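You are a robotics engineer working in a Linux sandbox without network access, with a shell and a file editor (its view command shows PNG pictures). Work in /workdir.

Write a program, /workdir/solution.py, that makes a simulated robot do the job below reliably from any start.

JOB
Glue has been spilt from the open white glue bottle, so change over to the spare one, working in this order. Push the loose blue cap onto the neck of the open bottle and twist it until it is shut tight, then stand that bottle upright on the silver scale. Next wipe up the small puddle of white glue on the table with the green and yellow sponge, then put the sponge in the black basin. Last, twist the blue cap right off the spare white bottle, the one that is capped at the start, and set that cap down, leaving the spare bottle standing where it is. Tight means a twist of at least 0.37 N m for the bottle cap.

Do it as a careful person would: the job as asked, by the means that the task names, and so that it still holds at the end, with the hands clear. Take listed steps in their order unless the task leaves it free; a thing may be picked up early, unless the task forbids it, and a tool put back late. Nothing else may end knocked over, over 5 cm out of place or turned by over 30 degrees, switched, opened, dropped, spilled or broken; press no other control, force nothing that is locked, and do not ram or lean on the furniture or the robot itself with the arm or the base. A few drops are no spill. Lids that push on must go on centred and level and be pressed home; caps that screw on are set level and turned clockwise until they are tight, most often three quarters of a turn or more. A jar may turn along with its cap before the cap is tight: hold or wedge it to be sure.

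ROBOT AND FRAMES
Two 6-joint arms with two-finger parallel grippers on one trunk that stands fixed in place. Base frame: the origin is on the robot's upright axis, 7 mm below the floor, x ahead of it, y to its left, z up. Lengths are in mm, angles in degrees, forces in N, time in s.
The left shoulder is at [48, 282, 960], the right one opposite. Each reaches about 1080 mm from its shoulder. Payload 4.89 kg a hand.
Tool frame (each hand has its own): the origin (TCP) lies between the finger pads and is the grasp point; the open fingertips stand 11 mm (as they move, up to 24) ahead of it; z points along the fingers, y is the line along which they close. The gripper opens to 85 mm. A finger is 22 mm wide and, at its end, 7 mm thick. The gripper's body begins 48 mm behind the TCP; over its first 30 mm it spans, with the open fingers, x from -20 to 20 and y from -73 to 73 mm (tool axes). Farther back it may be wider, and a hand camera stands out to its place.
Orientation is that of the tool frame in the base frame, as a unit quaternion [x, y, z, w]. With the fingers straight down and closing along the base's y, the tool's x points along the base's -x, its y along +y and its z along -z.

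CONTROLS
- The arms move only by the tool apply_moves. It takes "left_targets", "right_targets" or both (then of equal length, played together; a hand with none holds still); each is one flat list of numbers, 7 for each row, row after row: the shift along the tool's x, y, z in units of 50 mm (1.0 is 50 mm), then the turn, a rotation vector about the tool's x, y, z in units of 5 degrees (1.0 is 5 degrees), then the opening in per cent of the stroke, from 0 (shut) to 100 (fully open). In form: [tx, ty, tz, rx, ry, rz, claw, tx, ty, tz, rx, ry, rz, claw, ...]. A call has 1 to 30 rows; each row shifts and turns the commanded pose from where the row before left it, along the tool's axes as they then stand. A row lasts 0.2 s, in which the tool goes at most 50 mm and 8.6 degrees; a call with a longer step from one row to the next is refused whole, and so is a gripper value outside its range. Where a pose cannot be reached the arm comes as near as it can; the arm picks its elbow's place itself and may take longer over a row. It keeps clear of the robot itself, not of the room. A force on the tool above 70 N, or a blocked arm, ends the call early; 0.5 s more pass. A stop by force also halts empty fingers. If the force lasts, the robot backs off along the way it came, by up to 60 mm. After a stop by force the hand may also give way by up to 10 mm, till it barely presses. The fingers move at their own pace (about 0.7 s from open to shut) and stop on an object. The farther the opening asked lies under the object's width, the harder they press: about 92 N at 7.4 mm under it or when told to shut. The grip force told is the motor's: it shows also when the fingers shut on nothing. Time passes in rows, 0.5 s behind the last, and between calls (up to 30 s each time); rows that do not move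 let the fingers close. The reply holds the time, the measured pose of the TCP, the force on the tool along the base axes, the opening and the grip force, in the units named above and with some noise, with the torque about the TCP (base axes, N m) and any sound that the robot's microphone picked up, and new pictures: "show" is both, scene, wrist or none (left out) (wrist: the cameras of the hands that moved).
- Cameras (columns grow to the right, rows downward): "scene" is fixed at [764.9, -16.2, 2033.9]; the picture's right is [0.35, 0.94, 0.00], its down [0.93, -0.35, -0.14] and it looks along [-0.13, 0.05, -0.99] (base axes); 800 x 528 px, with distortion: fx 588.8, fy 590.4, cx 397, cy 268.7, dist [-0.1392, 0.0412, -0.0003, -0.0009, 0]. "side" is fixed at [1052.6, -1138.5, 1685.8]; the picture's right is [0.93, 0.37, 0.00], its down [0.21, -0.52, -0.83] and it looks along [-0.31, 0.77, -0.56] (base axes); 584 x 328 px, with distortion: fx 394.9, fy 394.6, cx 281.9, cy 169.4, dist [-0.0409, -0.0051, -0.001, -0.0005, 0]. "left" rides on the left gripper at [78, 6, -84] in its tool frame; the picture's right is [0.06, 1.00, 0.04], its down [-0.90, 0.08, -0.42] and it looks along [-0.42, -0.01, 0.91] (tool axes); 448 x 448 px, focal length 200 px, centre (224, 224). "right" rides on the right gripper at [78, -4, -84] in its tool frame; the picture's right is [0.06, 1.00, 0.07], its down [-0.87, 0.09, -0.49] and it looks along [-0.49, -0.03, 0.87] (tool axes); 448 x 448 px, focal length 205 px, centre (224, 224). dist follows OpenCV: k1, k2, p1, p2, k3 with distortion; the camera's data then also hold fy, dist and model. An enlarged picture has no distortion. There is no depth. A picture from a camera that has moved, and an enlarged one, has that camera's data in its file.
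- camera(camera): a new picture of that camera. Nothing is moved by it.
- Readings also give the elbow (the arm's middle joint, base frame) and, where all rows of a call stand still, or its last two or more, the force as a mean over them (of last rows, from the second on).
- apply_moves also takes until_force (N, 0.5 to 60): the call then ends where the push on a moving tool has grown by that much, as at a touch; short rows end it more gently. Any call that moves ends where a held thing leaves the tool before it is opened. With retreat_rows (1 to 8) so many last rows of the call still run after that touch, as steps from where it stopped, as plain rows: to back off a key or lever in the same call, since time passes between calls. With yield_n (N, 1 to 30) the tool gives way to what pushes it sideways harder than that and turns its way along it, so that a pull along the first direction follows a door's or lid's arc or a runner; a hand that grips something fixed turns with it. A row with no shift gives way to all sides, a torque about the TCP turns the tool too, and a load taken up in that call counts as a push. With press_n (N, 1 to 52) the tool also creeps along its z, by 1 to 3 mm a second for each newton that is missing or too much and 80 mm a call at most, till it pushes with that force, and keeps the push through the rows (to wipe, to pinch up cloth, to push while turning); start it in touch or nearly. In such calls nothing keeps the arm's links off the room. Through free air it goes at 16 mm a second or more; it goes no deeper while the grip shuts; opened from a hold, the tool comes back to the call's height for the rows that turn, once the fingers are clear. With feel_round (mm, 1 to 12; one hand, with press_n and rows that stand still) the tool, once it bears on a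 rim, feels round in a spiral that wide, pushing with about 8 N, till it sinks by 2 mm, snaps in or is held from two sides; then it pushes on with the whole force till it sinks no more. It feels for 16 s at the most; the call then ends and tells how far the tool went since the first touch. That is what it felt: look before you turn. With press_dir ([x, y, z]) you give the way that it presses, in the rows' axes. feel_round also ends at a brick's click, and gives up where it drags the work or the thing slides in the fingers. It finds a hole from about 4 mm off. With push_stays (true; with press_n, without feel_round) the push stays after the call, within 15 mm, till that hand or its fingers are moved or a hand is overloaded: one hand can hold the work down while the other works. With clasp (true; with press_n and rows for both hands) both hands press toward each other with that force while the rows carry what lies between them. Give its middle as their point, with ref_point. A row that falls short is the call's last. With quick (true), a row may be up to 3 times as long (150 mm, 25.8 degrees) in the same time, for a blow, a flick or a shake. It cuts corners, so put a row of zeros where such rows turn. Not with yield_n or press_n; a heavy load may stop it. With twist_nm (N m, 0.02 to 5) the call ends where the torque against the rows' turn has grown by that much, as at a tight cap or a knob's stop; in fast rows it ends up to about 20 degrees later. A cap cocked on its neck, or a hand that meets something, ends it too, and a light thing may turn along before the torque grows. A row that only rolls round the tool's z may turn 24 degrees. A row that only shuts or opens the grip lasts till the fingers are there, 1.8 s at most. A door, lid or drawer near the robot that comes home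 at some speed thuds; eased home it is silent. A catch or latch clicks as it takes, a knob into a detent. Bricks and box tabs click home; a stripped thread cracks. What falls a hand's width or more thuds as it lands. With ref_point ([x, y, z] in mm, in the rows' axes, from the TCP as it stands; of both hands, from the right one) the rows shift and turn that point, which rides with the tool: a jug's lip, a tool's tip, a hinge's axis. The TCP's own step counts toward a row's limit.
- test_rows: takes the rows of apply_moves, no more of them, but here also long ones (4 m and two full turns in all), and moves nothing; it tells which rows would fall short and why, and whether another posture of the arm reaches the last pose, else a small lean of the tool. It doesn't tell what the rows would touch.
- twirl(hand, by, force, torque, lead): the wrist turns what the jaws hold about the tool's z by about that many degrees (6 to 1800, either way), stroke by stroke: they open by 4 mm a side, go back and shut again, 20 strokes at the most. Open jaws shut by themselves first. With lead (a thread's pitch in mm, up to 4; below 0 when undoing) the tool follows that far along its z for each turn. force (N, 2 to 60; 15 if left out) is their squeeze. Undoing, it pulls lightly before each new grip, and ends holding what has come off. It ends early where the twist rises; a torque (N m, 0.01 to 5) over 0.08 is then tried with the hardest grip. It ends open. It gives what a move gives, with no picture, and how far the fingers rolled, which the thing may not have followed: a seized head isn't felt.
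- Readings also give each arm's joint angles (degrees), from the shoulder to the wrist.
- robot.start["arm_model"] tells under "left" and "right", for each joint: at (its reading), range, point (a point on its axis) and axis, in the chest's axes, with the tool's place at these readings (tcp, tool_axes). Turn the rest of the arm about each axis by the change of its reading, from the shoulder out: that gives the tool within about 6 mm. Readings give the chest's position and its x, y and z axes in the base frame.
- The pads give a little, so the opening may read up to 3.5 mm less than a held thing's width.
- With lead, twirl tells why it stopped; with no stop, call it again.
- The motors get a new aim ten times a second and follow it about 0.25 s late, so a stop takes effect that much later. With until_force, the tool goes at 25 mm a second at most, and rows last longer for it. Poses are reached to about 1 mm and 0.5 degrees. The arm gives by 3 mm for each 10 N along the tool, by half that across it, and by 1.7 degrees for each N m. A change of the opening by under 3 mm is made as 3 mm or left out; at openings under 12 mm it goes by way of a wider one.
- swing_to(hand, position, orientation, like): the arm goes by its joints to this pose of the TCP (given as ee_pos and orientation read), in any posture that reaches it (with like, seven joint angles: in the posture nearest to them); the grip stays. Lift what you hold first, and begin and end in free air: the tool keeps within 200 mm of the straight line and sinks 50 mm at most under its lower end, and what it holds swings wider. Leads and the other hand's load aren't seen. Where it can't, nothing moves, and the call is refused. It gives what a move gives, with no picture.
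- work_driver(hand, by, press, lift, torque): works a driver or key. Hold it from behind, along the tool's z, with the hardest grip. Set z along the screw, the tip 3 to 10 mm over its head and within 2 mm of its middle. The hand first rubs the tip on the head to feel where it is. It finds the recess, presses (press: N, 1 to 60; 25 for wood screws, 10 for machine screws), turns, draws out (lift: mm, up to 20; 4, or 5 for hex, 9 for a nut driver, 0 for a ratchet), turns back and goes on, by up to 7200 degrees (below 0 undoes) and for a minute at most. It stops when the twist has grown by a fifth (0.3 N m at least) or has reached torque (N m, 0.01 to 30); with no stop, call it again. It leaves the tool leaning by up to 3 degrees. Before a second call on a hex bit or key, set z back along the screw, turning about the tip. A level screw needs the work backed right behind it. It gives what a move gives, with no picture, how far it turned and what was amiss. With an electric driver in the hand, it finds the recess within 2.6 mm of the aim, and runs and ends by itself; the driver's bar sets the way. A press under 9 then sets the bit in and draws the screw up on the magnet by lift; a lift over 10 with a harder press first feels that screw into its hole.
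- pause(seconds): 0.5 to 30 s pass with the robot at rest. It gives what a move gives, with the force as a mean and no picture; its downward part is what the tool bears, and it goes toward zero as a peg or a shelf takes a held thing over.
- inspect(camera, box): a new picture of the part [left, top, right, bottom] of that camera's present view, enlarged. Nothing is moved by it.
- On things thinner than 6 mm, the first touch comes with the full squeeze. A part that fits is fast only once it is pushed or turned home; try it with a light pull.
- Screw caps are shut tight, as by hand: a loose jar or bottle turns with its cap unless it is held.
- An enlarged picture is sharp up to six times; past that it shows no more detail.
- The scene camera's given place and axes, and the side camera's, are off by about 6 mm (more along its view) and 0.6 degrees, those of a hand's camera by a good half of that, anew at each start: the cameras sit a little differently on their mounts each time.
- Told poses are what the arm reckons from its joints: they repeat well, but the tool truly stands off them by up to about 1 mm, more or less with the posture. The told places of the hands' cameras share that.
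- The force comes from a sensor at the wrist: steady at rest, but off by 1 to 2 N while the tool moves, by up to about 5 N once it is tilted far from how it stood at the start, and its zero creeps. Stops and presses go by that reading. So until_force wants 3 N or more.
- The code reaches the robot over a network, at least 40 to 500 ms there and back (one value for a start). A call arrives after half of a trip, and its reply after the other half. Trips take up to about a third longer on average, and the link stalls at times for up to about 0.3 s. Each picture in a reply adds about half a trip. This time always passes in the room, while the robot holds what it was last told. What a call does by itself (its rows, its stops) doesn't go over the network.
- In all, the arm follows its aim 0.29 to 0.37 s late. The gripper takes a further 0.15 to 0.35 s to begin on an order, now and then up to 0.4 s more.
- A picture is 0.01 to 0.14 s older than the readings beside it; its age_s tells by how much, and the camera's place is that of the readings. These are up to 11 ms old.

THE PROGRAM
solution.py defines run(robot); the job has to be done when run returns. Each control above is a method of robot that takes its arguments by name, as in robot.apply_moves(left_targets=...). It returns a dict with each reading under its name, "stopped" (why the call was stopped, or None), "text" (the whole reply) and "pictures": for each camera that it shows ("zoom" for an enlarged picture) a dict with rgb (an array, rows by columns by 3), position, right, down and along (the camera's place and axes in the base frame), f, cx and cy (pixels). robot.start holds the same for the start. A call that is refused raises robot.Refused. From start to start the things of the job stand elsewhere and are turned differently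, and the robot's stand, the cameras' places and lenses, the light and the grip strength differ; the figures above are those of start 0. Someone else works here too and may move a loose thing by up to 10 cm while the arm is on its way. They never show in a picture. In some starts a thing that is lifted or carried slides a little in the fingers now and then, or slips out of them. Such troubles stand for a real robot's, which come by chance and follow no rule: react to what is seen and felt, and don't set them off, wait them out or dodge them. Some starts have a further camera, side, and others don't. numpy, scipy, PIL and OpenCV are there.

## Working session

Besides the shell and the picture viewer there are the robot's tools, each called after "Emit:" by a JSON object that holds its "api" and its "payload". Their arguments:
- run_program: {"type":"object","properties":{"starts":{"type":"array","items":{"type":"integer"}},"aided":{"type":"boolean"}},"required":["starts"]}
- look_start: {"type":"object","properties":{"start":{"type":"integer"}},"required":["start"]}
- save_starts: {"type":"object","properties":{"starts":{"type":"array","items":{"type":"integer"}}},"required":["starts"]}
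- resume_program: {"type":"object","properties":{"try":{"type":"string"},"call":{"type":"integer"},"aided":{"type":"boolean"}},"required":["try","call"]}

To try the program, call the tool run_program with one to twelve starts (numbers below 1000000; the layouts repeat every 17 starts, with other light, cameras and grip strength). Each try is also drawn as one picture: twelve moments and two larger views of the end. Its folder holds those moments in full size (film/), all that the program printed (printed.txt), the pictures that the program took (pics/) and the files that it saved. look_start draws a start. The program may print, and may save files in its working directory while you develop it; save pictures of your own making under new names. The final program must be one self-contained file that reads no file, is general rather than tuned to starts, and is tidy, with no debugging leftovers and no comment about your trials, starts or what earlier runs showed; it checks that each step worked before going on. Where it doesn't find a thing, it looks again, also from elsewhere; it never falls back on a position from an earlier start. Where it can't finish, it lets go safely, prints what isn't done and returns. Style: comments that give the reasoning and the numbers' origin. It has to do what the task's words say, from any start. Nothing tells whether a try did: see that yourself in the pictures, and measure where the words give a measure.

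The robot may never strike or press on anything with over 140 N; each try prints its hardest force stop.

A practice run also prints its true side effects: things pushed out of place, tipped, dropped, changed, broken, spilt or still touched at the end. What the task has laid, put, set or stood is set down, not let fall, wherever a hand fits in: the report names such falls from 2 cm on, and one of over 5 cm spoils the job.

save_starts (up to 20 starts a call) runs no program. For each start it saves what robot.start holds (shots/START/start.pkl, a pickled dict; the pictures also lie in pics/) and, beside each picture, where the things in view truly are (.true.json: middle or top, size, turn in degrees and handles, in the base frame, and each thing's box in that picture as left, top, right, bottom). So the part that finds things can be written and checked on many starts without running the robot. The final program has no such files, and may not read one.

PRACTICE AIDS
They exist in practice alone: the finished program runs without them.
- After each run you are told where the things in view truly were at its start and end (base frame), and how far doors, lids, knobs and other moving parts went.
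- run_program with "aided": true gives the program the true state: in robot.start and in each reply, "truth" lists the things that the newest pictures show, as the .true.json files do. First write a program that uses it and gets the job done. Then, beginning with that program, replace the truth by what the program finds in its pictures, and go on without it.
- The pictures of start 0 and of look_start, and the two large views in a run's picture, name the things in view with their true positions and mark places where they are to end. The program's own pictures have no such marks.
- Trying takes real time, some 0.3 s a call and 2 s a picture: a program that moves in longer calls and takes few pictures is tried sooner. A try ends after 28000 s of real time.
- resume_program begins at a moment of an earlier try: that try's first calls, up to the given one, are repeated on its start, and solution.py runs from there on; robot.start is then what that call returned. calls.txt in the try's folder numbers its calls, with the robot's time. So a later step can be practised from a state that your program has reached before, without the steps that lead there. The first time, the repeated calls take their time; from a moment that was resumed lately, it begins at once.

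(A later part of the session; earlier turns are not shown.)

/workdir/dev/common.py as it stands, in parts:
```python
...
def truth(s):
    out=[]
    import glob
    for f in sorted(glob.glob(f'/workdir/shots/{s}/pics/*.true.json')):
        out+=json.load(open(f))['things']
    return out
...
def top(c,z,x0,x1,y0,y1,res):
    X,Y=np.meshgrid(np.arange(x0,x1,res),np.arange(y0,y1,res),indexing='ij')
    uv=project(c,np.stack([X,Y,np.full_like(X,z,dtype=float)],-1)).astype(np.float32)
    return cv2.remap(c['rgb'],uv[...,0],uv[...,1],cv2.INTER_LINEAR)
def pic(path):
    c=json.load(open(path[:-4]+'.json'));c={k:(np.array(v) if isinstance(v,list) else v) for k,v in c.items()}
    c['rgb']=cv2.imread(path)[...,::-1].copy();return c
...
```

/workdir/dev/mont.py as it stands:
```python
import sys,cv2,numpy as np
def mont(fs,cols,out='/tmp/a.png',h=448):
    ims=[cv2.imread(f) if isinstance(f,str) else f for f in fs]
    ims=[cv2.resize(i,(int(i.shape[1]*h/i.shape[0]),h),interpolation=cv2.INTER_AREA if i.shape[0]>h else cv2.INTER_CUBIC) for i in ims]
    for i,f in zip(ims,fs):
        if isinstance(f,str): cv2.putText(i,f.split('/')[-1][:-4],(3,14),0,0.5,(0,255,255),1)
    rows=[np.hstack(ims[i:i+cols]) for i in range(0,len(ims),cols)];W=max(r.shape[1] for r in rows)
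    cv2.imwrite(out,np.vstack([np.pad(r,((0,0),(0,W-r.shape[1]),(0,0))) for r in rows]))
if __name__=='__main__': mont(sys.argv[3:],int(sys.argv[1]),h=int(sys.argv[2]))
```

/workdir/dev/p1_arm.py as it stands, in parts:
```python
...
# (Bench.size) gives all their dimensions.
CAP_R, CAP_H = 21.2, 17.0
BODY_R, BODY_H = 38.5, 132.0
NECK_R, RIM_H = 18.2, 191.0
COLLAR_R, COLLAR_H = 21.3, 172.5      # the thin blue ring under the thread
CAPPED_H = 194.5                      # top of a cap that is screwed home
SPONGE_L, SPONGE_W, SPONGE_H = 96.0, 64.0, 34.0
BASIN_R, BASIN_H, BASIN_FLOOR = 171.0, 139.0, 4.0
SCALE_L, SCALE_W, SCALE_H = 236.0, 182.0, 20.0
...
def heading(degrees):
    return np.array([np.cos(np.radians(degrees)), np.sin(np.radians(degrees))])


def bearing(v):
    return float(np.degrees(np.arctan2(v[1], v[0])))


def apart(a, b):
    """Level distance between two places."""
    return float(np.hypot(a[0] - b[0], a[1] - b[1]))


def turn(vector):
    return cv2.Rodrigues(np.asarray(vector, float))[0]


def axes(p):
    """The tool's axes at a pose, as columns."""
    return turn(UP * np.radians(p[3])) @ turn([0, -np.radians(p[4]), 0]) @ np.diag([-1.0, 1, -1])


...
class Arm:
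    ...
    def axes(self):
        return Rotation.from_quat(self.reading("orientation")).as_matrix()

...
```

View /tmp/a.png

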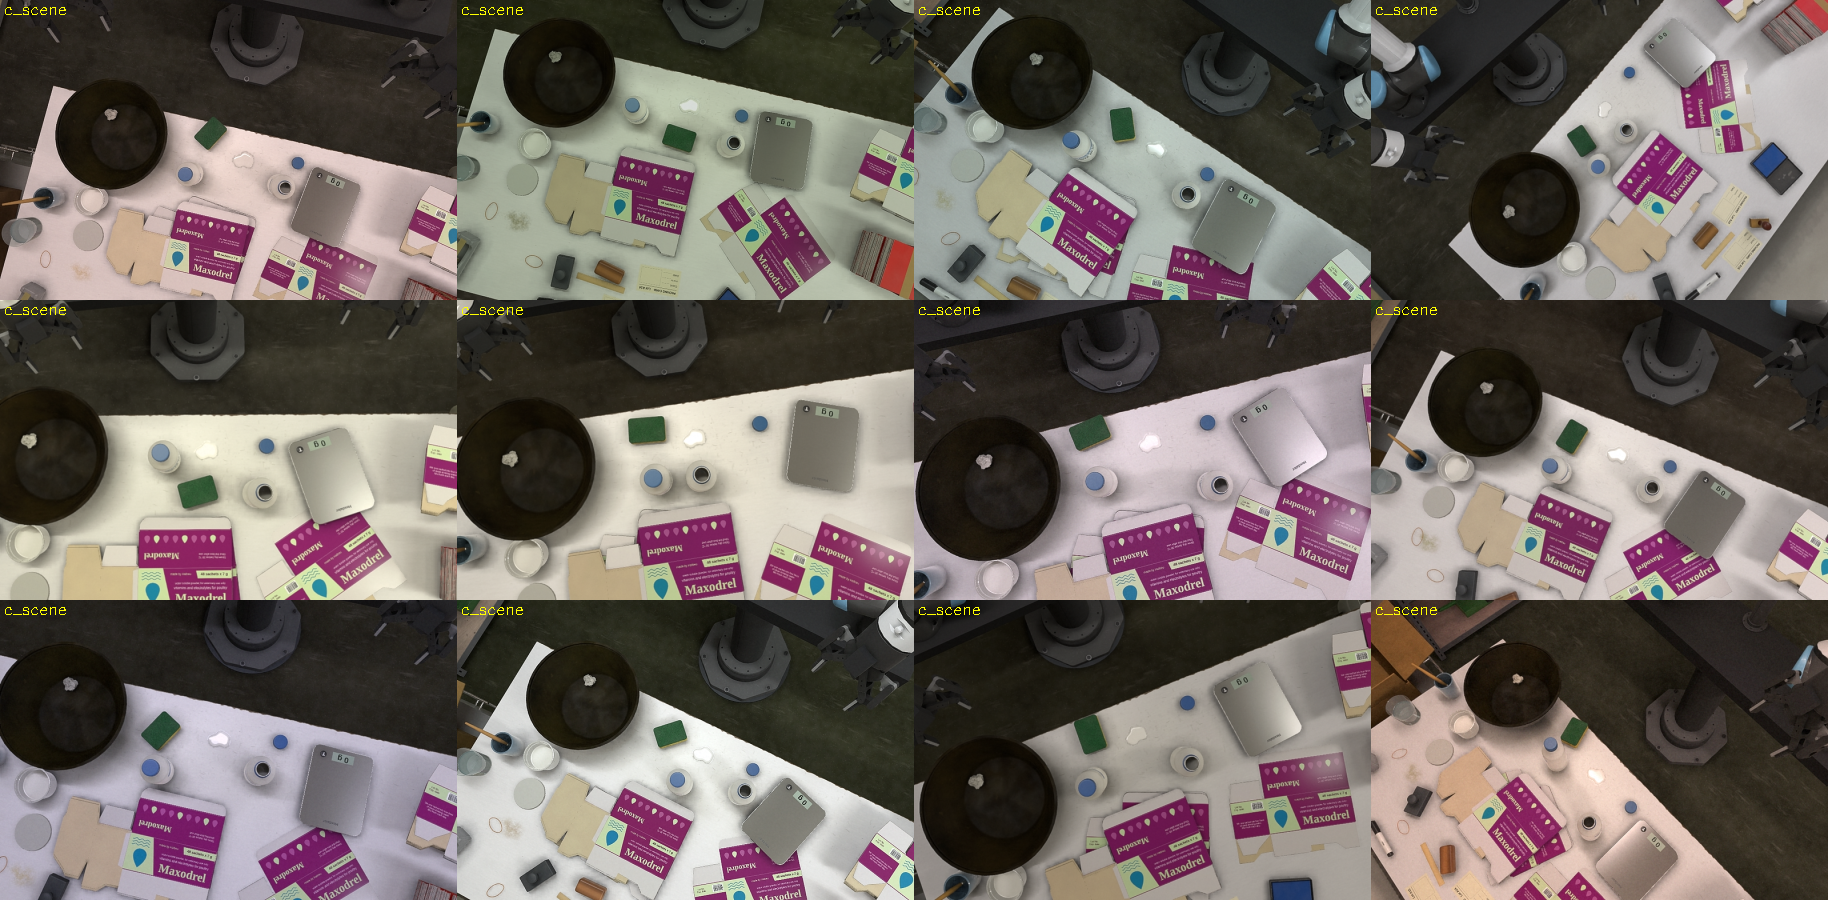

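```bash
cd /workdir/dev
cat > p2_vision.py <<'E'

# ---------------------------------------------------------------------------------------------
# Pictures

class View:
    """An undistorted picture with its camera. Colours are scaled so that white reads 1."""

    def __init__(self, picture, tool_axes=np.eye(3), mount_error=np.zeros(6)):
        self.told_origin = np.array(picture["position"], float)
        self.told_axes = np.array([picture[k] for k in ("right", "down", "along")], float).T
        self.f, self.centre = picture["f"], np.array([picture["cx"], picture["cy"]]) - 0.5
        self.tool_axes = tool_axes
        self.remount(mount_error)
        rgb = cv2.GaussianBlur(np.asarray(picture["rgb"], np.float32), (0, 0), 0.7)
        # The palest fifth of any view here is table or bottle; clipped pixels hide the cast.
        palest = rgb[rgb.min(2) >= np.percentile(rgb.min(2), 80)]
        unclipped = palest[palest.max(1) < 250]
        self.rgb = rgb / np.maximum(np.median(unclipped if len(unclipped) > 200 else palest, 0), 1)

    def remount(self, error):
        """Correct the told camera by a shift (mm) and a turn (degrees) along the tool's axes."""
        self.origin = self.told_origin + self.tool_axes @ error[:3]
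        self.axes = turn(self.tool_axes @ np.radians(error[3:])) @ self.told_axes

    def pixels(self, points):
        local = (np.asarray(points, float) - self.origin) @ self.axes
        return self.centre + self.f * local[..., :2] / np.maximum(local[..., 2:], 1.0)

    def on_level(self, pixels, z):
        """Where the rays through these pixels cross the height z."""
        flat = (np.atleast_2d(pixels) - self.centre) / self.f
        rays = np.c_[flat, np.ones(len(flat))] @ self.axes.T
        return self.origin[:2] + rays[:, :2] * (z - self.origin[2]) / np.minimum(rays[:, 2:], -1e-3)


class Plan:
    """A view redrawn as a map of the level z: rows run along x and columns along y."""

    def __init__(self, view, z, low, high, cell):
        self.low, self.cell = np.array(low, float), cell
        self.xy = np.stack(np.meshgrid(np.arange(low[0], high[0], cell),
                                       np.arange(low[1], high[1], cell), indexing="ij"), -1)
        uv = view.pixels(np.dstack([self.xy, np.full(self.xy.shape[:2], z)])).astype(np.float32)
        self.rgb = cv2.remap(view.rgb, uv, None, cv2.INTER_LINEAR, borderMode=cv2.BORDER_REPLICATE)
        self.seen = ((uv >= 0) & (uv <= np.array(view.rgb.shape[1::-1]) - 1)).all(2)
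        self.grey = self.rgb.mean(2)

    def distance(self, place):
        return np.linalg.norm(self.xy - place[:2], axis=2)

    def ring_mean(self, values, inner, outer):
        """Mean of the values over a ring of these radii around each cell."""
        n = int(outer / self.cell) + 1
        r = np.hypot(*np.mgrid[-n:n + 1, -n:n + 1]) * self.cell
        ring = ((r >= inner) & (r <= outer)).astype(np.float32)
        return cv2.filter2D(values.astype(np.float32), -1, ring / ring.sum())

    def peak(self, score):
        """Place and value of the highest score in sight."""
        score = np.where(self.seen, score, -np.inf)
        cell = np.unravel_index(np.argmax(score), score.shape)
        return self.xy[cell].astype(float), float(score[cell])


def blueness(rgb):
    """Near 0 on the table, about 0.4 on a cap, half that under glare; dark noise is damped."""
    r, g, b = np.moveaxis(rgb, -1, 0)
    # The second term drops the cartons' teal print, the third their magenta.
    return np.minimum.reduce([b - r, 3 * (b - g), 8 * (g - r) + 0.2]) / (b + r + 0.15)


def greenness(rgb):
    """About 0.25 on the sponge's scouring side and under 0.1 on the cartons' pale green."""
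    r, g, b = np.moveaxis(rgb, -1, 0)
    return (g - np.maximum(r, b)) / (g + 0.15)


def blobs(mask, least):
    """Outlines (pixel lists) of the patches that cover at least so many pixels."""
    outlines = cv2.findContours(mask.astype(np.uint8), cv2.RETR_EXTERNAL, cv2.CHAIN_APPROX_NONE)[0]
    return [o[:, 0].astype(np.float32) for o in outlines if cv2.contourArea(o) >= least]


def outer_edge(outline):
    """The points of an outline that lie on its convex hull: glare and fingers only dent it."""
    hull = cv2.convexHull(outline)
    some = outline[::max(1, len(outline) // 200)]
    return some[[cv2.pointPolygonTest(hull, (float(u), float(v)), True) < 1.2 for u, v in some]]


def cylinder_misses(view, edge, xy, bottom, top, radius):
    """By how much each edge pixel's ray misses grazing an upright cylinder."""
    a = view.on_level(edge, top) - xy
    d = view.on_level(edge, bottom) - xy - a
    t = np.clip(-(a * d).sum(1) / np.maximum((d * d).sum(1), 1e-9), 0, 1)
    return np.linalg.norm(a + t[:, None] * d, axis=1) - radius


def find_blue(view, near, within, bottom, top, radius, ring=False, slack=0.06):
    """The blue cylinder (or collar ring) of this shape that stands within reach of a place.

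    Gives its middle and its edge pixels, or None. slack is the share by which the radius may
    seem to differ, as it does when the height is only roughly known.
    """
    px = view.f / (np.r_[near[:2], top] - view.origin).dot(view.axes[:, 2])
    mask = (blueness(view.rgb) > 0.13).astype(np.uint8)
    # Close over the glints on a cap's ribs, about 2 mm wide.
    mask = cv2.morphologyEx(mask, cv2.MORPH_CLOSE, np.ones((int(px) * 2 + 1,) * 2, np.uint8))
    best = None
    for outline in blobs(mask, (0.15 if ring else 1.0) * (radius * px) ** 2):
        solid = cv2.contourArea(outline) / cv2.contourArea(cv2.convexHull(outline))
        edge = outer_edge(outline)
        guess = view.on_level(edge, (bottom + top) / 2).mean(0)
        if apart(guess, near) > within + radius or len(edge) < 12 or (solid < 0.7 and not ring):
            continue
        fit = least_squares(lambda v: cylinder_misses(view, edge, v[:2], bottom, top, v[2]),
                            np.r_[guess, radius], loss="soft_l1", f_scale=0.3)
        close = np.abs(fit.fun) < 0.6 + 1 / px
        spokes = view.on_level(edge[close], (bottom + top) / 2) - fit.x[:2]
        sectors = len(np.unique(np.arctan2(spokes[:, 1], spokes[:, 0]) // (np.pi / 9)))
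        u, v = np.clip(view.pixels(np.r_[fit.x[:2], top]), 0, np.array(mask.shape[::-1]) - 1)
        off = abs(fit.x[2] / radius - 1)
        # The neck hides up to half of the collar; a cap shows nearly all of its 18 sectors.
        if (close.mean() > 0.7 and sectors >= (7 if ring else 12) and off < slack + 0.6 / (radius * px)
                and bool(mask[int(v), int(u)]) != ring and apart(fit.x, near) <= within
                and (best is None or off < best[0])):
            best = off, fit.x[:2], edge[close]
    return best and best[1:]


def calibrate(sightings, xy, bottom, top, radius, height_doubt):
    """Fit a hand camera's mounting error and a blue cylinder to views from several sides.

    Gives the error, the cylinder as [x, y, rise over the given height, size factor], and the
    typical miss in mm.
    """
    def misses(v):
        middle, half = (bottom + top) / 2 + v[8], (top - bottom) / 2 * v[9]
        parts = []
        for view, edge in sightings:
            view.remount(v[:6])
            parts.append(cylinder_misses(view, edge, v[6:8], middle - half, middle + half,
                                         radius * v[9]) / np.sqrt(len(edge)))
        return np.concatenate(parts)

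    # An outline is good to about 0.1 mm; the mount is stated to be off by some 3 mm and 0.35
    # degrees, which settles what the views can't tell apart.
    doubt = np.array([3, 3, 3, 0.35, 0.35, 0.35])
    fit = least_squares(lambda v: np.r_[misses(v) / 0.1, v[:6] / doubt, v[8] / height_doubt],
                        np.r_[np.zeros(6), xy, 0.0, 1.0], x_scale="jac")
    return fit.x[:6], fit.x[6:], np.linalg.norm(misses(fit.x)) / np.sqrt(len(sightings))


def find_table(views, low, high):
    """The height at which the views agree best on what lies flat on the table."""
    heights, costs = np.arange(620.0, 940.0, 5.0), []
    for z in heights:
        plans = [Plan(view, z, low, high, 5.0) for view in views]
        gaps = [np.minimum(np.abs(a.rgb - b.rgb).sum(2), 1.2)[a.seen & b.seen]
                for a, b in itertools.combinations(plans, 2)]
        costs.append(np.concatenate(gaps).mean())
    return float(heights[np.argmin(costs)])


def find_mouth(view, table, size, low, high):
    """An open bottle seen from above: a dark colourless disc in white surroundings."""
    plan = Plan(view, table + RIM_H * size, low, high, 1.5)
    palest, darkest = plan.rgb.max(2), plan.rgb.min(2)
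    around = plan.ring_mean(np.minimum(darkest, 0.9), 23 * size, 30 * size)
    place, score = plan.peak(around - plan.ring_mean(2 * palest - darkest, 0, 15 * size))
    return place if score > 0.25 else None


def find_sponge(view, top, size, near, within):
    """Middle and heading of the sponge's long side, from its green face at the height top."""
    best = None
    for outline in blobs(greenness(view.rgb) > 0.12, 100):
        flat = view.on_level(outline, top).astype(np.float32)
        middle, (a, b), angle = cv2.minAreaRect(flat)
        off = abs(max(a, b) / size / SPONGE_L - 1) + abs(min(a, b) / size / SPONGE_W - 1)
        if (off < 0.4 and cv2.contourArea(flat) > 0.65 * a * b and apart(middle, near) < within
                and (best is None or off < best[0])):
            best = off, np.r_[middle, (angle + (90 if b > a else 0) + 90) % 180 - 90]
    return best and best[1]


def find_basin(view, table, size, low, high):
    """The basin's rim: dark all the way round inside, with the pale table outside."""
    plan = Plan(view, table + BASIN_H * size, np.array(low) - 200, np.array(high) + 200, 2.5)
    pale, r = np.clip(plan.grey, 0.15, 0.5), BASIN_R * size
    place, score = plan.peak(plan.ring_mean(pale, r, r + 10) - plan.ring_mean(pale, r - 10, r)
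                             - plan.ring_mean(pale - 0.15, 0, r - 10))
    return place if score > 0.06 else None


def find_scale(view, table, size, low, high):
    """Middle of the scale and its heading, from the display toward the pan.

    Its mirror-like top shows anything from grey to white, so it is known by its outline and by
    the dark tare button in one corner.
    """
    plan = Plan(view, table + SCALE_H * size, low, high, 2.0)
    grey = np.log(plan.grey + 0.15)
    slope = np.dstack([ndimage.gaussian_filter(grey, 1.0, order) for order in ((1, 0), (0, 1))])
    button = (plan.ring_mean(grey, 11 * size, 15 * size) - plan.ring_mean(grey, 4 * size, 9 * size)
              - 2 * plan.ring_mean(np.ptp(plan.rgb, axis=2), 0, 15 * size)) * plan.seen
    spots = np.argwhere((button == ndimage.maximum_filter(button, 9)) & (button > 0.05))
    # The four straight sides as seen from the button, which sits 92 mm before the middle and
    # 60 mm to its right; each may be met up to 4 mm to either side.
    t = np.linspace(-0.38, 0.38, 20)
    sides = np.array([np.c_[np.full(20, k), t] for k in (-0.5, 0.5)]
                     + [np.c_[t, np.full(20, k)] for k in (-0.5, 0.5)]) * [SCALE_L, SCALE_W]
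    normals, to_middle = np.array([[1.0, 0], [1, 0], [0, 1], [0, 1]]), np.array([92.0, 60.0])
    probes = (sides + to_middle) * size + np.arange(-4, 5, 2)[:, None, None, None] * normals[:, None]
    best = 0.45, None
    for spot in sorted(spots, key=lambda cell: -button[tuple(cell)])[:25]:
        for angle in range(-180, 180, 2):
            r = np.array([heading(angle), heading(angle + 90)])
            cells = np.clip(np.rint(spot + probes @ r / plan.cell), 0, np.array(grey.shape) - 1)
            met = slope[cells[..., 0].astype(int), cells[..., 1].astype(int)] @ r.T
            across = np.abs(met * normals[:, None]).sum(-1) - np.abs(met * normals[:, None, ::-1]).sum(-1)
            score = np.sqrt(np.clip(across / 0.04, 0, 1)).mean(2).max(0).mean()
            score *= min(1.0, 0.7 + button[tuple(spot)])
            if score > best[0]:
                best = score, np.r_[plan.xy[tuple(spot)] + to_middle * size @ r, angle]
    find_scale.score = best[0]
    return best[1]

E
cat > data.py <<'E'
import glob,json,cv2,numpy as np,time
exec(open('/workdir/dev/p1_arm.py').read()+open('/workdir/dev/p2_vision.py').read())
from common import pic,truth
np.set_printoptions(precision=1,suppress=True,linewidth=200)
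RUNS=sorted(glob.glob('/workdir/runs/01[12]_*'))
def view(d,tag,err=np.zeros(6)):
    p=pic(f'{d}/c_{tag}.png');return View(p,p.get('R',np.eye(3)),err)
def facts(d):
    n=int(d.split('start')[1]);T=truth(n%17);th=lambda k:[x for x in T if x['name']==k]
    bs=sorted(th('glue bottle'),key=lambda x:-x['centre'][1]);z0,z1=bs[0]['foot_top_z'];pan=th('kitchen scale pan')[0]
    c=np.array(th('sponge')[0]['corners']);e=max([c[1]-c[0],c[2]-c[1]],key=np.linalg.norm)
    s=np.mean([bs[0]['size'][2]/191,pan['size'][0]/156.7,pan['size'][1]/150.3])
    return dict(n=n,z0=z0,s=s,open=np.array(bs[0]['centre'][:2]),spare=np.array(bs[-1]['centre'][:2]),cap=np.array(min(th('bottle cap'),key=lambda x:x['centre'][2])['centre'][:2]),
      sponge=np.r_[th('sponge')[0]['centre'][:2],(bearing(e)+90)%180-90],basin=np.array(th('black basin')[0]['top'][:2]),scale=np.r_[np.array(pan['top'][:2])-19*s*heading(pan['yaw']+90),pan['yaw']+90],pan=np.array(pan['top']))
LOW,HIGH=(450,-650),(950,650)
E
cat > t1.py <<'E'
from data import *
df=lambda a,b:None if a is None else a-b
for d in RUNS:
    F=facts(d);z0,s=F['z0'],F['s'];sc=view(d,'scene');t=time.time()
    z=find_table([sc,view(d,'parkleft'),view(d,'parkright')],LOW,HIGH);s1=(z-7)/812
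    cap=find_blue(sc,[700,0],600,z,z+CAP_H*s1,CAP_R*s1);sp=find_blue(sc,[700,0],600,z+171.5*s1,z+CAPPED_H*s1,CAP_R*s1)
    print(F['n'],'dz',z-z0,'s %.3f'%(s1/s),'mouth',df(find_mouth(sc,z,s1,LOW,HIGH),F['open']),'cap',cap and cap[0]-F['cap'],'sp',sp and sp[0]-F['spare'],'sponge',df(find_sponge(sc,z+34*s1,s1,[700,0],600),F['sponge']),
     'basin',df(find_basin(sc,z,s1,LOW,HIGH),F['basin']),'scale',df(find_scale(sc,z,s1,LOW,(1000,750)),F['scale']),'%.2f'%find_scale.score,df(find_scale(view(d,'scale'),z0,s,F['scale'][:2]-220,F['scale'][:2]+220),F['scale']),'%.2f'%find_scale.score,'%.1fs'%(time.time()-t))
E
python3 t1.py
```

```text
1 dz -1.0 s 0.991 mouth [5.5 4.5] cap [8.6 6.1] sp [8.3 7.2] sponge [10.9  8.5 -0.2] basin [18.5  6. ] scale [ -51.3 -718.7   38. ] 0.51 [2.5 1.4 0. ] 0.94 1.3s
15 dz -3.0 s 0.989 mouth [ 7.5 -0.5] cap [ 8.4 -0.2] sp [ 7.5 -0.6] sponge [ 9.3 -0.7 -0.1] basin [18.  -2.5] scale [ 164.9 -128.9  -23. ] 0.52 [-2.3  0.9 -1. ] 0.90 1.3s
4 dz 4.0 s 0.989 mouth [5.  0.5] cap [6.1 1.6] sp [ 6.1 -1.9] sponge [ 6.8  0.5 -1.2] basin [14.  -8.5] scale [ 106.6 -975.1    0. ] 0.52 [ 3.6 -1.7  0. ] 0.91 1.3s
19 dz 3.0 s 1.010 mouth [12. -1.] cap [ 115.2 -327.4] sp [10.2  2.2] sponge [11.3  3.6  0.7] basin [13.  6.] scale [   94.9 -1045.9   -79. ] 0.52 [-0.2 -0.5  1. ] 0.87 1.3s
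20 dz 16.0 s 1.024 mouth [-1.5  5.5] cap [  32.1 -315.4] sp None sponge [-3.8  6.8  0. ] basin [-3.5  9. ] scale [  139.4 -1003.2   -91. ] 0.52 [ 4.6 -5.5 -1. ] 0.98 1.3s
22 dz 9.0 s 0.997 mouth [-1.5 -2. ] cap [-1.6 -1.2] sp [-3.1  0.7] sponge [-1.3  1.9  0.1] basin [4. 3.] scale [   8.4 -720.7   39. ] 0.54 [ 4.1 -0.4 -1. ] 0.93 1.2s
23 dz 3.0 s 0.997 mouth [7.5 5. ] cap [8.8 5.8] sp [7.3 5. ] sponge [ 9.   5.6 -0.1] basin [14.  3.] scale [11.2  6.1  0. ] 0.85 [0.4 0.2 0. ] 0.92 1.3s
24 dz -3.0 s 0.994 mouth [22.   2.5] cap [23.9  5. ] sp [17.8  1.6] sponge [23.6  1.6 -0.4] basin [23.5  7. ] scale [24.2  6.4  0. ] 0.85 [-1.3 -1.   0. ] 0.90 1.2s
25 dz 0.0 s 1.005 mouth [ 8.  13.5] cap [ 7.6 18.4] sp [ 7.6 14.1] sponge [ 8.6 17.1 -0.1] basin [13.5 18.5] scale [   54.4 -1063.    -70. ] 0.51 [-0.1  0.7  0. ] 0.92 1.2s
26 dz 11.0 s 1.001 mouth [2. 1.] cap [4.9 1. ] sp [4.9 4.3] sponge [6.  4.5 0.2] basin [10.  7.] scale [4.1 0.5 0. ] 0.91 [-2.1 -0.2  2. ] 0.90 1.1s
27 dz 12.0 s 1.019 mouth [0. 3.] cap [ 167.7 -298.9] sp None sponge [-0.1  9.4  0.1] basin [-2.5 16.5] scale [ 135.5 -810.    11. ] 0.55 [ 1.4 -0.3  1. ] 0.83 1.3s
29 dz -2.0 s 0.981 mouth [  4.5 -10. ] cap [  4.6 -10.8] sp [  4.9 -11.6] sponge [  5.8 -10.3  -1.1] basin [14.  -3.5] scale [ -53.8 -755.7   25. ] 0.53 [-1.9  3.5  1. ] 0.91 1.2s
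30 dz 0.0 s 0.983 mouth [8.  4.5] cap [8.  6.5] sp [5.6 6. ] sponge [ 6.3  8.6 -0.5] basin [12.5  9. ] scale [   67.6 -1018.7  -163. ] 0.49 [-0.   0.6  1. ] 0.92 1.2s
31 dz 5.0 s 0.999 mouth [0.5 1.5] cap [4.7 3.5] sp [2.5 5. ] sponge [ 3.6  6.1 -0.5] basin [8.5 6. ] scale [ 206.2 -927.9  -27. ] 0.57 [-5.8  3.2  1. ] 0.95 1.3s
33 dz -2.0 s 0.996 mouth [4.5 5.5] cap [  66.3 -322. ] sp None sponge [ 1.4  7.4 -1. ] basin [7.  8.5] scale [ 4.9  6.2 -2. ] 0.91 [-3.3  0.   0. ] 0.94 1.2s
```

```bash
cd /workdir/dev; python3 - <<'E'
s=open('p2_vision.py').read()
s=s.replace('''    button = (plan.ring_mean(grey, 11 * size, 15 * size) - plan.ring_mean(grey, 4 * size, 9 * size)
              - 2 * plan.ring_mean(np.ptp(plan.rgb, axis=2), 0, 15 * size)) * plan.seen
''','''    dip = ndimage.grey_closing(grey, 13) - grey       # dark spots under 26 mm; the button has 20
    button = (plan.ring_mean(dip, 4 * size, 9 * size) - plan.ring_mean(dip, 12 * size, 16 * size)
              - 2 * plan.ring_mean(np.ptp(plan.rgb, axis=2), 0, 16 * size)) * plan.seen
''')
s=s.replace('''def find_mouth(''','''def find_cap(views, z, size, low, high):
    """Where several views agree on a cap-sized blue patch at the height z.

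    The height tells the loose cap from one on a bottle, which look alike from above.
    """
    sightings = []
    for view in views:
        places = []
        for outline in blobs(blueness(view.rgb) > 0.1, 40):
            hull = cv2.convexHull(outline)
            middle, (a, b), _ = cv2.minAreaRect(hull)
            place = view.on_level(middle, z)[0]
            depth = (np.r_[place, z] - view.origin).dot(view.axes[:, 2])
            radius = np.sqrt(cv2.contourArea(hull) / np.pi) * depth / view.f
            if (0.65 < radius / (CAP_R * size) < 1.5 and max(a, b) < 1.9 * min(a, b)
                    and cv2.contourArea(outline) > 0.7 * cv2.contourArea(hull)
                    and blueness(view.rgb[int(middle[1]), int(middle[0])]) > 0.05
                    and (place > low).all() and (place < high).all()):
                places.append(place)
        sightings.append(places)
    # Uncorrected cameras disagree by up to about 30 mm; a view that misses the cap counts as 40.
    best = 40.0 * len(views) - 45, None
    for place in itertools.chain(*sightings):
        cost = sum(min([40.0] + [apart(place, other) for other in places]) for places in sightings)
        if cost < best[0]:
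            best = cost, place
    return best[1]


def find_mouth(''')
open('p2_vision.py','w').write(s)
E
cat > t1.py <<'E'
from data import *
df=lambda a,b:None if a is None else np.round(a-b).astype(int)
for d in RUNS:
    F=facts(d);z0,s=F['z0'],F['s'];sc=view(d,'scene');V=[sc,view(d,'parkleft'),view(d,'parkright')]
    z=find_table(V,LOW,HIGH);s1=(z-7)/812
    print(F['n'],'cap',df(find_cap(V,z+10,s1,LOW,HIGH),F['cap']),df(find_cap(V,z+184*s1,s1,LOW,HIGH),F['spare']),'scale',df(find_scale(sc,z,s1,LOW,(1000,750)),F['scale']),'%.2f'%find_scale.score,end=' ')
    for h,k,lo,hi,r in(('left','open',171.5,173.5,COLLAR_R),('right','spare',171.5,CAPPED_H,CAP_R)):
        S=[]
        for i in range(4):
            v=view(d,f'{h}{i}');f=find_blue(v,F[k],30,z+lo*s1,z+hi*s1,r*s1,ring=h=='left',slack=.2)
            if f: S.append((v,f[1]))
        e,c,m=calibrate(S,F[k],z+lo*s1,z+hi*s1,r*s1,30)
        print(h[0],len(S),e[:3],c[:2]-F[k],'dz %.1f s %.3f m %.2f'%(z+(lo+hi)/2*s1+c[2]-z0-(lo+hi)/2*s,c[3]*s1/s,m),end=' ')
        if h=='left':
            s2=c[3]*s1;z2=z+172.5*(s1-s2)+c[2];f=find_blue(view(d,'cap',e),F['cap'],30,z2,z2+17*s2,CAP_R*s2);print('cap',f and f[0]-F['cap'],end=' ')
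    print()
E
python3 t1.py
```

```text
1 cap [1 4] [9 8] scale [6 4 0] 0.85 l 4 [ 1.8 -1.3  0.2] [0.1 0.5] dz 0.0 s 0.979 m 0.12 cap [0.2 0.5] r 4 [ 1.1 -1.3  0.1] [-0.3  0.1] dz -0.8 s 0.978 m 0.17 
15 cap [-2  0] [ 0 -3] scale [ 9 -2 -1] 0.88 l 4 [-3.7 -1.9 -0.4] [ 0.1 -0.1] dz 0.5 s 0.982 m 0.12 cap [-0.5 -0.7] r 4 [-2.4 -3.   0.4] [ 0.  -0.6] dz 0.9 s 0.975 m 0.15 
4 cap [ 0 -2] [ 6 -2] scale [5 1 0] 0.80 l 4 [ 2.6 -0.2 -0. ] [0.6 0.3] dz 1.3 s 0.982 m 0.11 cap [-0.1 -1.2] r 4 [-2.6  0.2  0. ] [-0.3  1. ] dz 4.5 s 0.971 m 0.17 
19 cap [-1 -2] [-2  0] scale [16  0 -1] 0.91 l 4 [ 0.5  2.6 -0.2] [-0.6 -0.1] dz 1.3 s 0.975 m 0.12 cap [-0.1  0.5] r 4 [ 3.1  0.6 -0.3] [-0.3  1.1] dz 4.8 s 0.972 m 0.17 
20 cap [-6  2] [-4  7] scale [-2 10  1] 0.88 l 4 [2.8 3.9 0.1] [-0.  -0.4] dz 0.5 s 0.976 m 0.14 cap [0.3 0.6] r 4 [-1.3  0.2 -0.3] [-1.  0.] dz 5.0 s 0.972 m 0.15 
22 cap [-1 -1] [-3  1] scale [-5  2  1] 0.84 l 4 [ 3.1  1.1 -0.3] [ 0.5 -1. ] dz 0.2 s 0.982 m 0.10 cap [ 0.5 -0.1] r 4 [1.7 0.7 0.1] [-0.2 -0.7] dz -1.5 s 0.973 m 0.28 
23 cap [-3  2] [7 4] scale [9 6 0] 0.88 l 4 [ 1.2 -2.4  0.5] [-0.7 -0.6] dz 2.9 s 0.981 m 0.16 cap [-2.6  0.6] r 4 [-3.9  3.4  0.2] [-0.2 -0.2] dz 8.9 s 0.969 m 0.22 
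24 cap [8 9] [18  2] scale [24  6  0] 0.88 l 4 [-0.   1.4 -0. ] [0.6 0.7] dz 9.2 s 0.987 m 0.13 cap [-0.8 -0.7] r 4 [ 3.5 -2.3 -0.1] [-0.5  0.2] dz 3.8 s 0.959 m 0.19 
25 cap [-2  4] [ 7 13] scale [ 7 19  0] 0.91 l 4 [0.6 0.4 0.3] [ 0.7 -0.2] dz -2.8 s 0.992 m 0.12 cap [-0.8  0.6] r 4 [-3.8  0.9  0. ] [0.1 0.4] dz -3.1 s 0.973 m 0.17 
26 cap [-7  1] [-9  9] scale [4 0 0] 0.91 l 4 [ 0.4  2.8 -0.1] [-0.2  0.4] dz 6.6 s 0.984 m 0.13 cap [-0.9 -0.6] r 4 [-0.7 -0.6 -0. ] [ 0.6 -0. ] dz -1.1 s 0.974 m 0.17 
27 cap [1 3] [-3  9] scale [-1  7  3] 0.82 l 4 [ 4.3  2.4 -0.3] [0.3 0.5] dz -7.1 s 0.987 m 0.12 cap [-0.8 -0.1] r 4 [-0.6  0.1 -0.3] [-0.   0.5] dz 5.6 s 0.963 m 0.15 
29 cap [-2  1] [ -3 -10] scale [  1 -10   1] 0.82 l 4 [ 0.2 -2.5  0. ] [0.3 0.7] dz -1.1 s 0.986 m 0.12 cap [-1.1 -0.3] r 4 [-2.9  1.4  0.7] [0.2 0.2] dz 4.9 s 0.982 m 0.20 
30 cap [ 1 -2] [2 2] scale [6 8 1] 0.91 l 4 [ 0.8 -0.7  0. ] [ 0.4 -0.3] dz 4.2 s 0.978 m 0.09 cap [ 0.1 -1. ] r 4 [-4.1  0.7 -0. ] [-0.1  0.7] dz 2.8 s 0.967 m 0.15 
31 cap [-6  3] [-6  3] scale [ 4  3 -1] 0.85 l 4 [-2.7 -1.1  0.2] [ 0.2 -0.3] dz 4.3 s 0.986 m 0.11 cap [-0.3 -0.6] r 4 [-0.5 -5.  -0.2] [ 0.9 -0.1] dz -1.0 s 0.979 m 0.18 
33 cap [-2 -1] [4 0] scale [ 5  6 -2] 0.91 l 4 [-4.8  1.7  0.2] [-0.3  0.1] dz 2.6 s 0.976 m 0.10 cap [-0.5 -0.5] r 4 [ 1.7  1.9 -0.7] [-0.5 -0.2] dz -1.1 s 0.968 m 0.18 
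```

```bash
cd /workdir/dev; sed -i 's/^CAP_R, CAP_H = 21.2, 17.0/CAP_R, CAP_H = 20.6, 17.0\nCAP_GRIP = 42.4                       # across its ribs, as the fingers feel it/; s/^COLLAR_R, COLLAR_H = 21.3, 172.5 /COLLAR_R, COLLAR_H = 20.9, 172.5 /' p1_arm.py
cat > t2.py <<'E'
from data import *
from mont import mont
ims=[]
for d in RUNS[1:9]:
    F=facts(d);z0,s=F['z0'],F['s']
    for t in('scene','parkleft','parkright'):
        p=Plan(view(d,t),z0,(F['cap'][0]-50,-150),(F['cap'][0]+110,300),1.0);ims.append(np.clip((p.rgb[...,::-1]-.5)*330,0,255).astype(np.uint8))
mont(ims,3,h=160)
E
python3 t2.py
```

```text
(no output)
```

View /tmp/a.png

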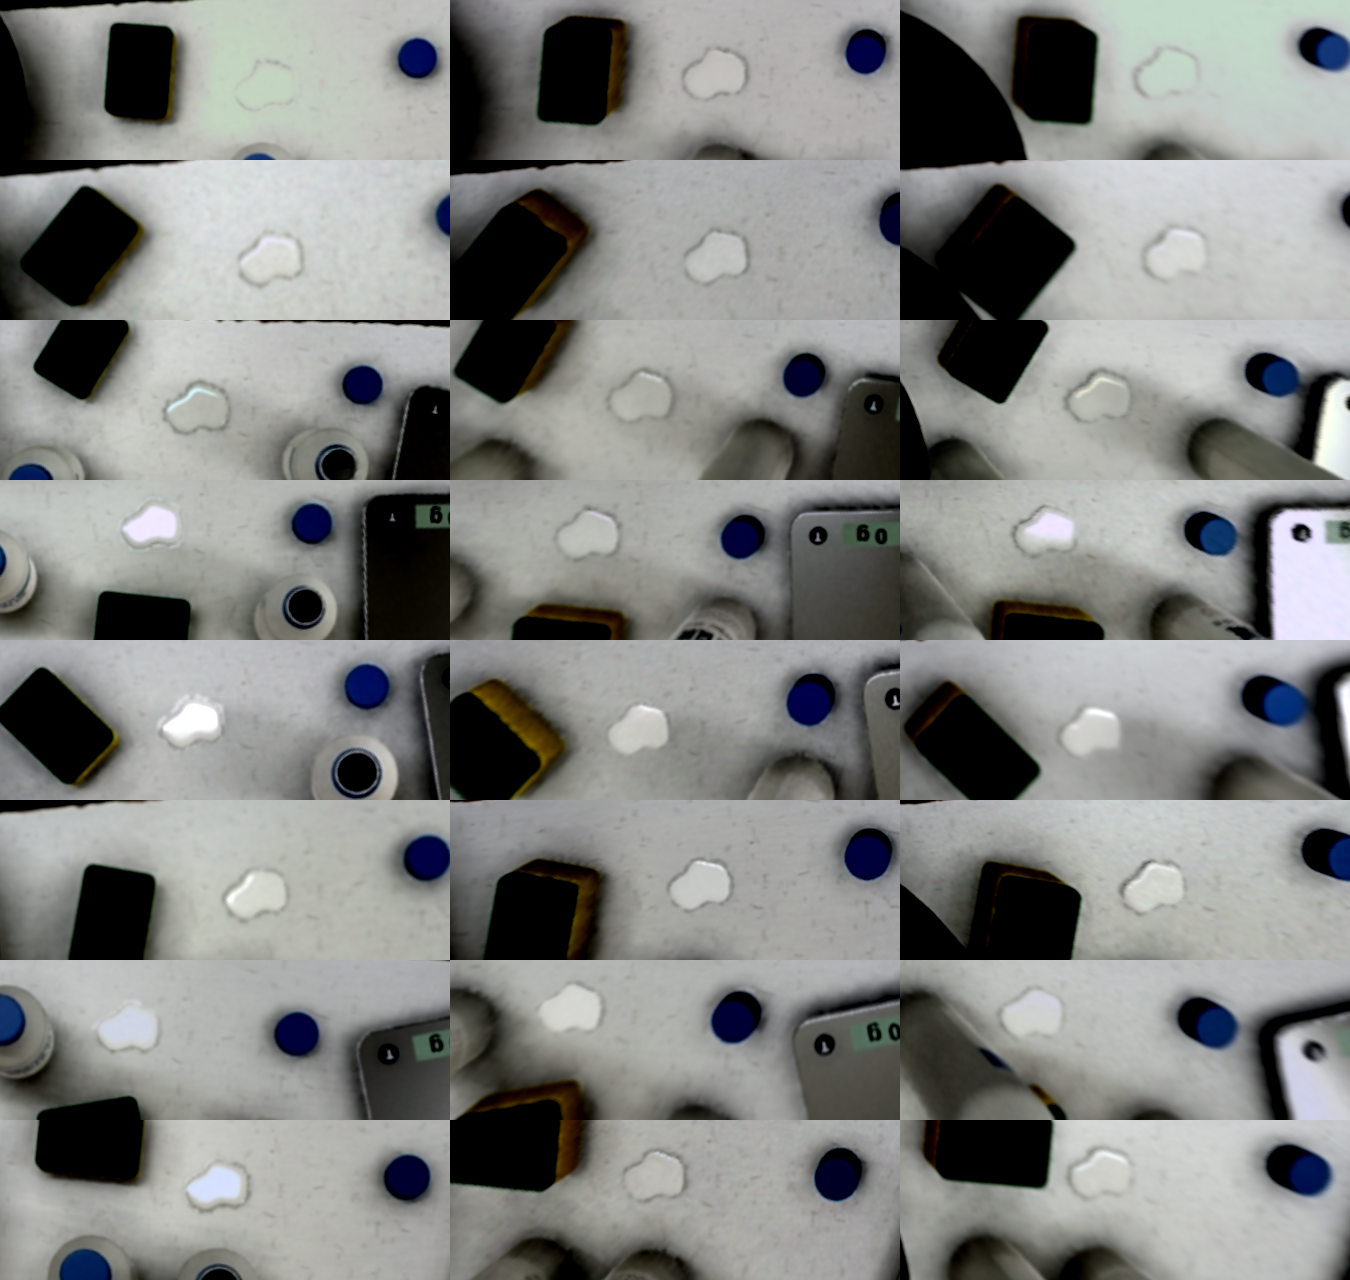

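```bash
cd /workdir/dev; python3 - <<'E'
s=open('p2_vision.py').read()
s=s.replace("    find_scale.score = best[0]\n","").replace("    best = 0.45, None\n","    best = 0.65, None                                 # three sides of the four have to show\n")
s=s.replace('''    Gives its middle and its edge pixels, or None. slack''','''    Gives [x, y, radius] and its edge pixels, or None. slack''').replace("best = off, fit.x[:2], edge[close]","best = off, fit.x, edge[close]")
s=s.rstrip('\n')+'''


def find_puddle(views, table, low, high):
    """White on white: a pale patch some 50 mm across whose rim is darker all the way round."""
    total = 0.0
    for view in views:
        plan = Plan(view, table, low, high, 2.0)
        slope = np.dstack([ndimage.gaussian_filter(plan.grey, 0.7, o) for o in ((1, 0), (0, 1))])
        slope -= ndimage.gaussian_filter(slope, (4, 4, 0))        # soft shadows don't count
        closed = np.zeros_like(plan.grey)
        for angle in np.arange(16) * 22.5:
            spoke = np.zeros((41, 41), np.uint8)                  # from 12 to 40 mm out
            spoke[tuple(np.rint(20 + np.outer(heading(angle), np.arange(6, 21))).astype(int))] = 1
            drop = cv2.dilate((-slope @ heading(angle)).astype(np.float32), spoke)
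            closed += np.clip((drop - 0.008) / 0.016, 0, 1) / 16  # the table's grain is below this
        pale = (plan.grey > 0.6) & (np.ptp(plan.rgb, axis=2) < 0.2) & plan.seen
        closed *= ndimage.distance_transform_edt(pale) * plan.cell > 40
        total = total + ndimage.gaussian_filter(closed ** 2, 3) / len(views)
    plan.seen[:] = True
    place, score = plan.peak(total)
    find_puddle.score = score, plan.peak(total * (plan.distance(place) > 50))
    return place if score > 0.3 else None


def bare_table(view, table, low, high):
    """A map, and for each of its cells how far the bare table reaches around it."""
    plan = Plan(view, table, low, high, 2.0)
    # The cartons' white flaps have the table's colour but show by their edges.
    even = ndimage.gaussian_gradient_magnitude(plan.grey, 1.0) < 0.03
    bare = (plan.grey > 0.5) & (np.ptp(plan.rgb, axis=2) < 0.15) & even & plan.seen
    return plan, ndimage.distance_transform_edt(np.pad(bare, 1))[1:-1, 1:-1] * plan.cell


def find_glue(before, after, table, puddle):
    """Places where glue still shows around a wiped puddle, the largest first.

    Both views are from one standpoint, so the table's own scratches cancel. Under the old puddle
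    they can't; there they are told from glue by being dark only, while glue gleams.
    """
    old, new = (Plan(view, table, puddle - 125, puddle + 125, 1.0) for view in (before, after))

    def relief(plan):
        return plan.grey / (cv2.medianBlur(np.clip(plan.grey * 170, 1, 255).astype(np.uint8), 21) / 170) - 1

    now, then = relief(new), relief(old)
    fresh = np.abs(now) - 1.3 * ndimage.maximum_filter(np.abs(then), 5)
    marks = np.where(new.distance(puddle) < 45, np.maximum(now, -now - 0.08), fresh) > 0.045
    # Leave out the edges of the hand and of other things, which are dark or coloured.
    pale = np.minimum(old.rgb.min(2), new.rgb.min(2)) > 0.55
    marks &= ndimage.distance_transform_edt(pale & new.seen) > 12
    groups, count = ndimage.label(ndimage.binary_dilation(marks, iterations=5))
    spots = [new.xy[marks & (groups == i + 1)] for i in range(count)]
    return [spot.mean(0) for spot in sorted(spots, key=len, reverse=True) if len(spot) >= 8]

'''
open('p2_vision.py','w').write(s)
E
cat > t2.py <<'E'
from data import *
from mont import mont
ims=[]
for d in RUNS:
    F=facts(d);z0,s=F['z0'],F['s'];V=[view(d,t) for t in('scene','parkleft','parkright')]
    V[0].remount(np.r_[F['open']-find_mouth(V[0],z0,s,LOW,HIGH),0,0,0,0])
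    print(F['n'],find_puddle(V,z0,LOW,HIGH),'%.2f'%find_puddle.score[0],find_puddle.score[1][0],'%.2f'%find_puddle.score[1][1],end=' | ')
    for v in V: print(find_puddle([v],z0,LOW,HIGH),'%.2f %.2f'%(find_puddle.score[0],find_puddle.score[1][1]),end=' ')
    print()
    p,b=bare_table(V[0],z0,LOW,HIGH);im=np.clip(p.rgb[...,::-1]*200,0,255).astype(np.uint8);im[b==0]//=2;im[b>40,0]=0;ims.append(im)
mont(ims[:9],3,h=170)
E
python3 t2.py
```

```text
1 [672.  80.] 0.81 [832. 500.] 0.09 | [674.  80.] 0.91 0.25 [674.  78.] 0.83 0.05 [670.  82.] 0.72 0.17 
15 [658. 118.] 0.45 [ 910. -316.] 0.16 | [ 910. -316.] 0.48 0.34 [658. 116.] 0.88 0.16 [656. 118.] 0.36 0.13 
4 [680. 120.] 0.78 [892. 338.] 0.16 | [678. 120.] 0.88 0.38 [682. 118.] 0.89 0.24 [676. 128.] 0.63 0.11 
19 [636.  48.] 0.83 [870. 218.] 0.34 | [636.  50.] 0.92 0.55 [636.  44.] 0.83 0.27 [636.  54.] 0.80 0.24 
20 [604.  -6.] 0.84 [ 810. -448.] 0.14 | [602.  -4.] 0.85 0.41 [608. -10.] 0.89 0.20 [604.  -2.] 0.84 0.17 
22 [658.  42.] 0.81 [948. 232.] 0.08 | [652.  46.] 0.82 0.18 [658.  40.] 0.91 0.15 [660.  44.] 0.76 0.12 
23 [618. 102.] 0.91 [800. 282.] 0.09 | [618. 102.] 0.91 0.22 [616. 102.] 0.93 0.13 [618. 104.] 0.90 0.24 
24 [648. -20.] 0.65 [ 842. -550.] 0.14 | [646. -20.] 0.50 0.42 [646. -26.] 0.80 0.19 [652. -14.] 0.74 0.13 
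25 [644.  56.] 0.78 [948. 256.] 0.15 | [648.  56.] 0.91 0.41 [644.  58.] 0.85 0.20 [640.  52.] 0.66 0.11 
26 [606.  70.] 0.88 [800. 314.] 0.38 | [606.  70.] 0.89 0.58 [604.  68.] 0.93 0.57 [606.  76.] 0.85 0.20 
27 [634.  70.] 0.69 [940. 238.] 0.09 | [632.  68.] 0.82 0.22 [630.  64.] 0.84 0.12 [642.  76.] 0.72 0.12 
29 [682. -10.] 0.77 [ 930. -520.] 0.09 | [684.  -8.] 0.86 0.26 [682.  -8.] 0.86 0.17 [676. -10.] 0.67 0.09 
30 [652. 120.] 0.67 [ 900. -318.] 0.14 | [652. 122.] 0.87 0.43 [654. 118.] 0.73 0.08 [648. 118.] 0.46 0.27 
31 [654.  28.] 0.88 [868. 140.] 0.16 | [656.  28.] 0.94 0.37 [650.  26.] 0.90 0.11 [654.  30.] 0.86 0.33 
33 [696.  54.] 0.59 [ 926. -378.] 0.16 | [ 926. -378.] 0.48 0.30 [692.  56.] 0.90 0.16 [698.  54.] 0.89 0.13 <string>:525: RuntimeWarning: overflow encountered in divide
```

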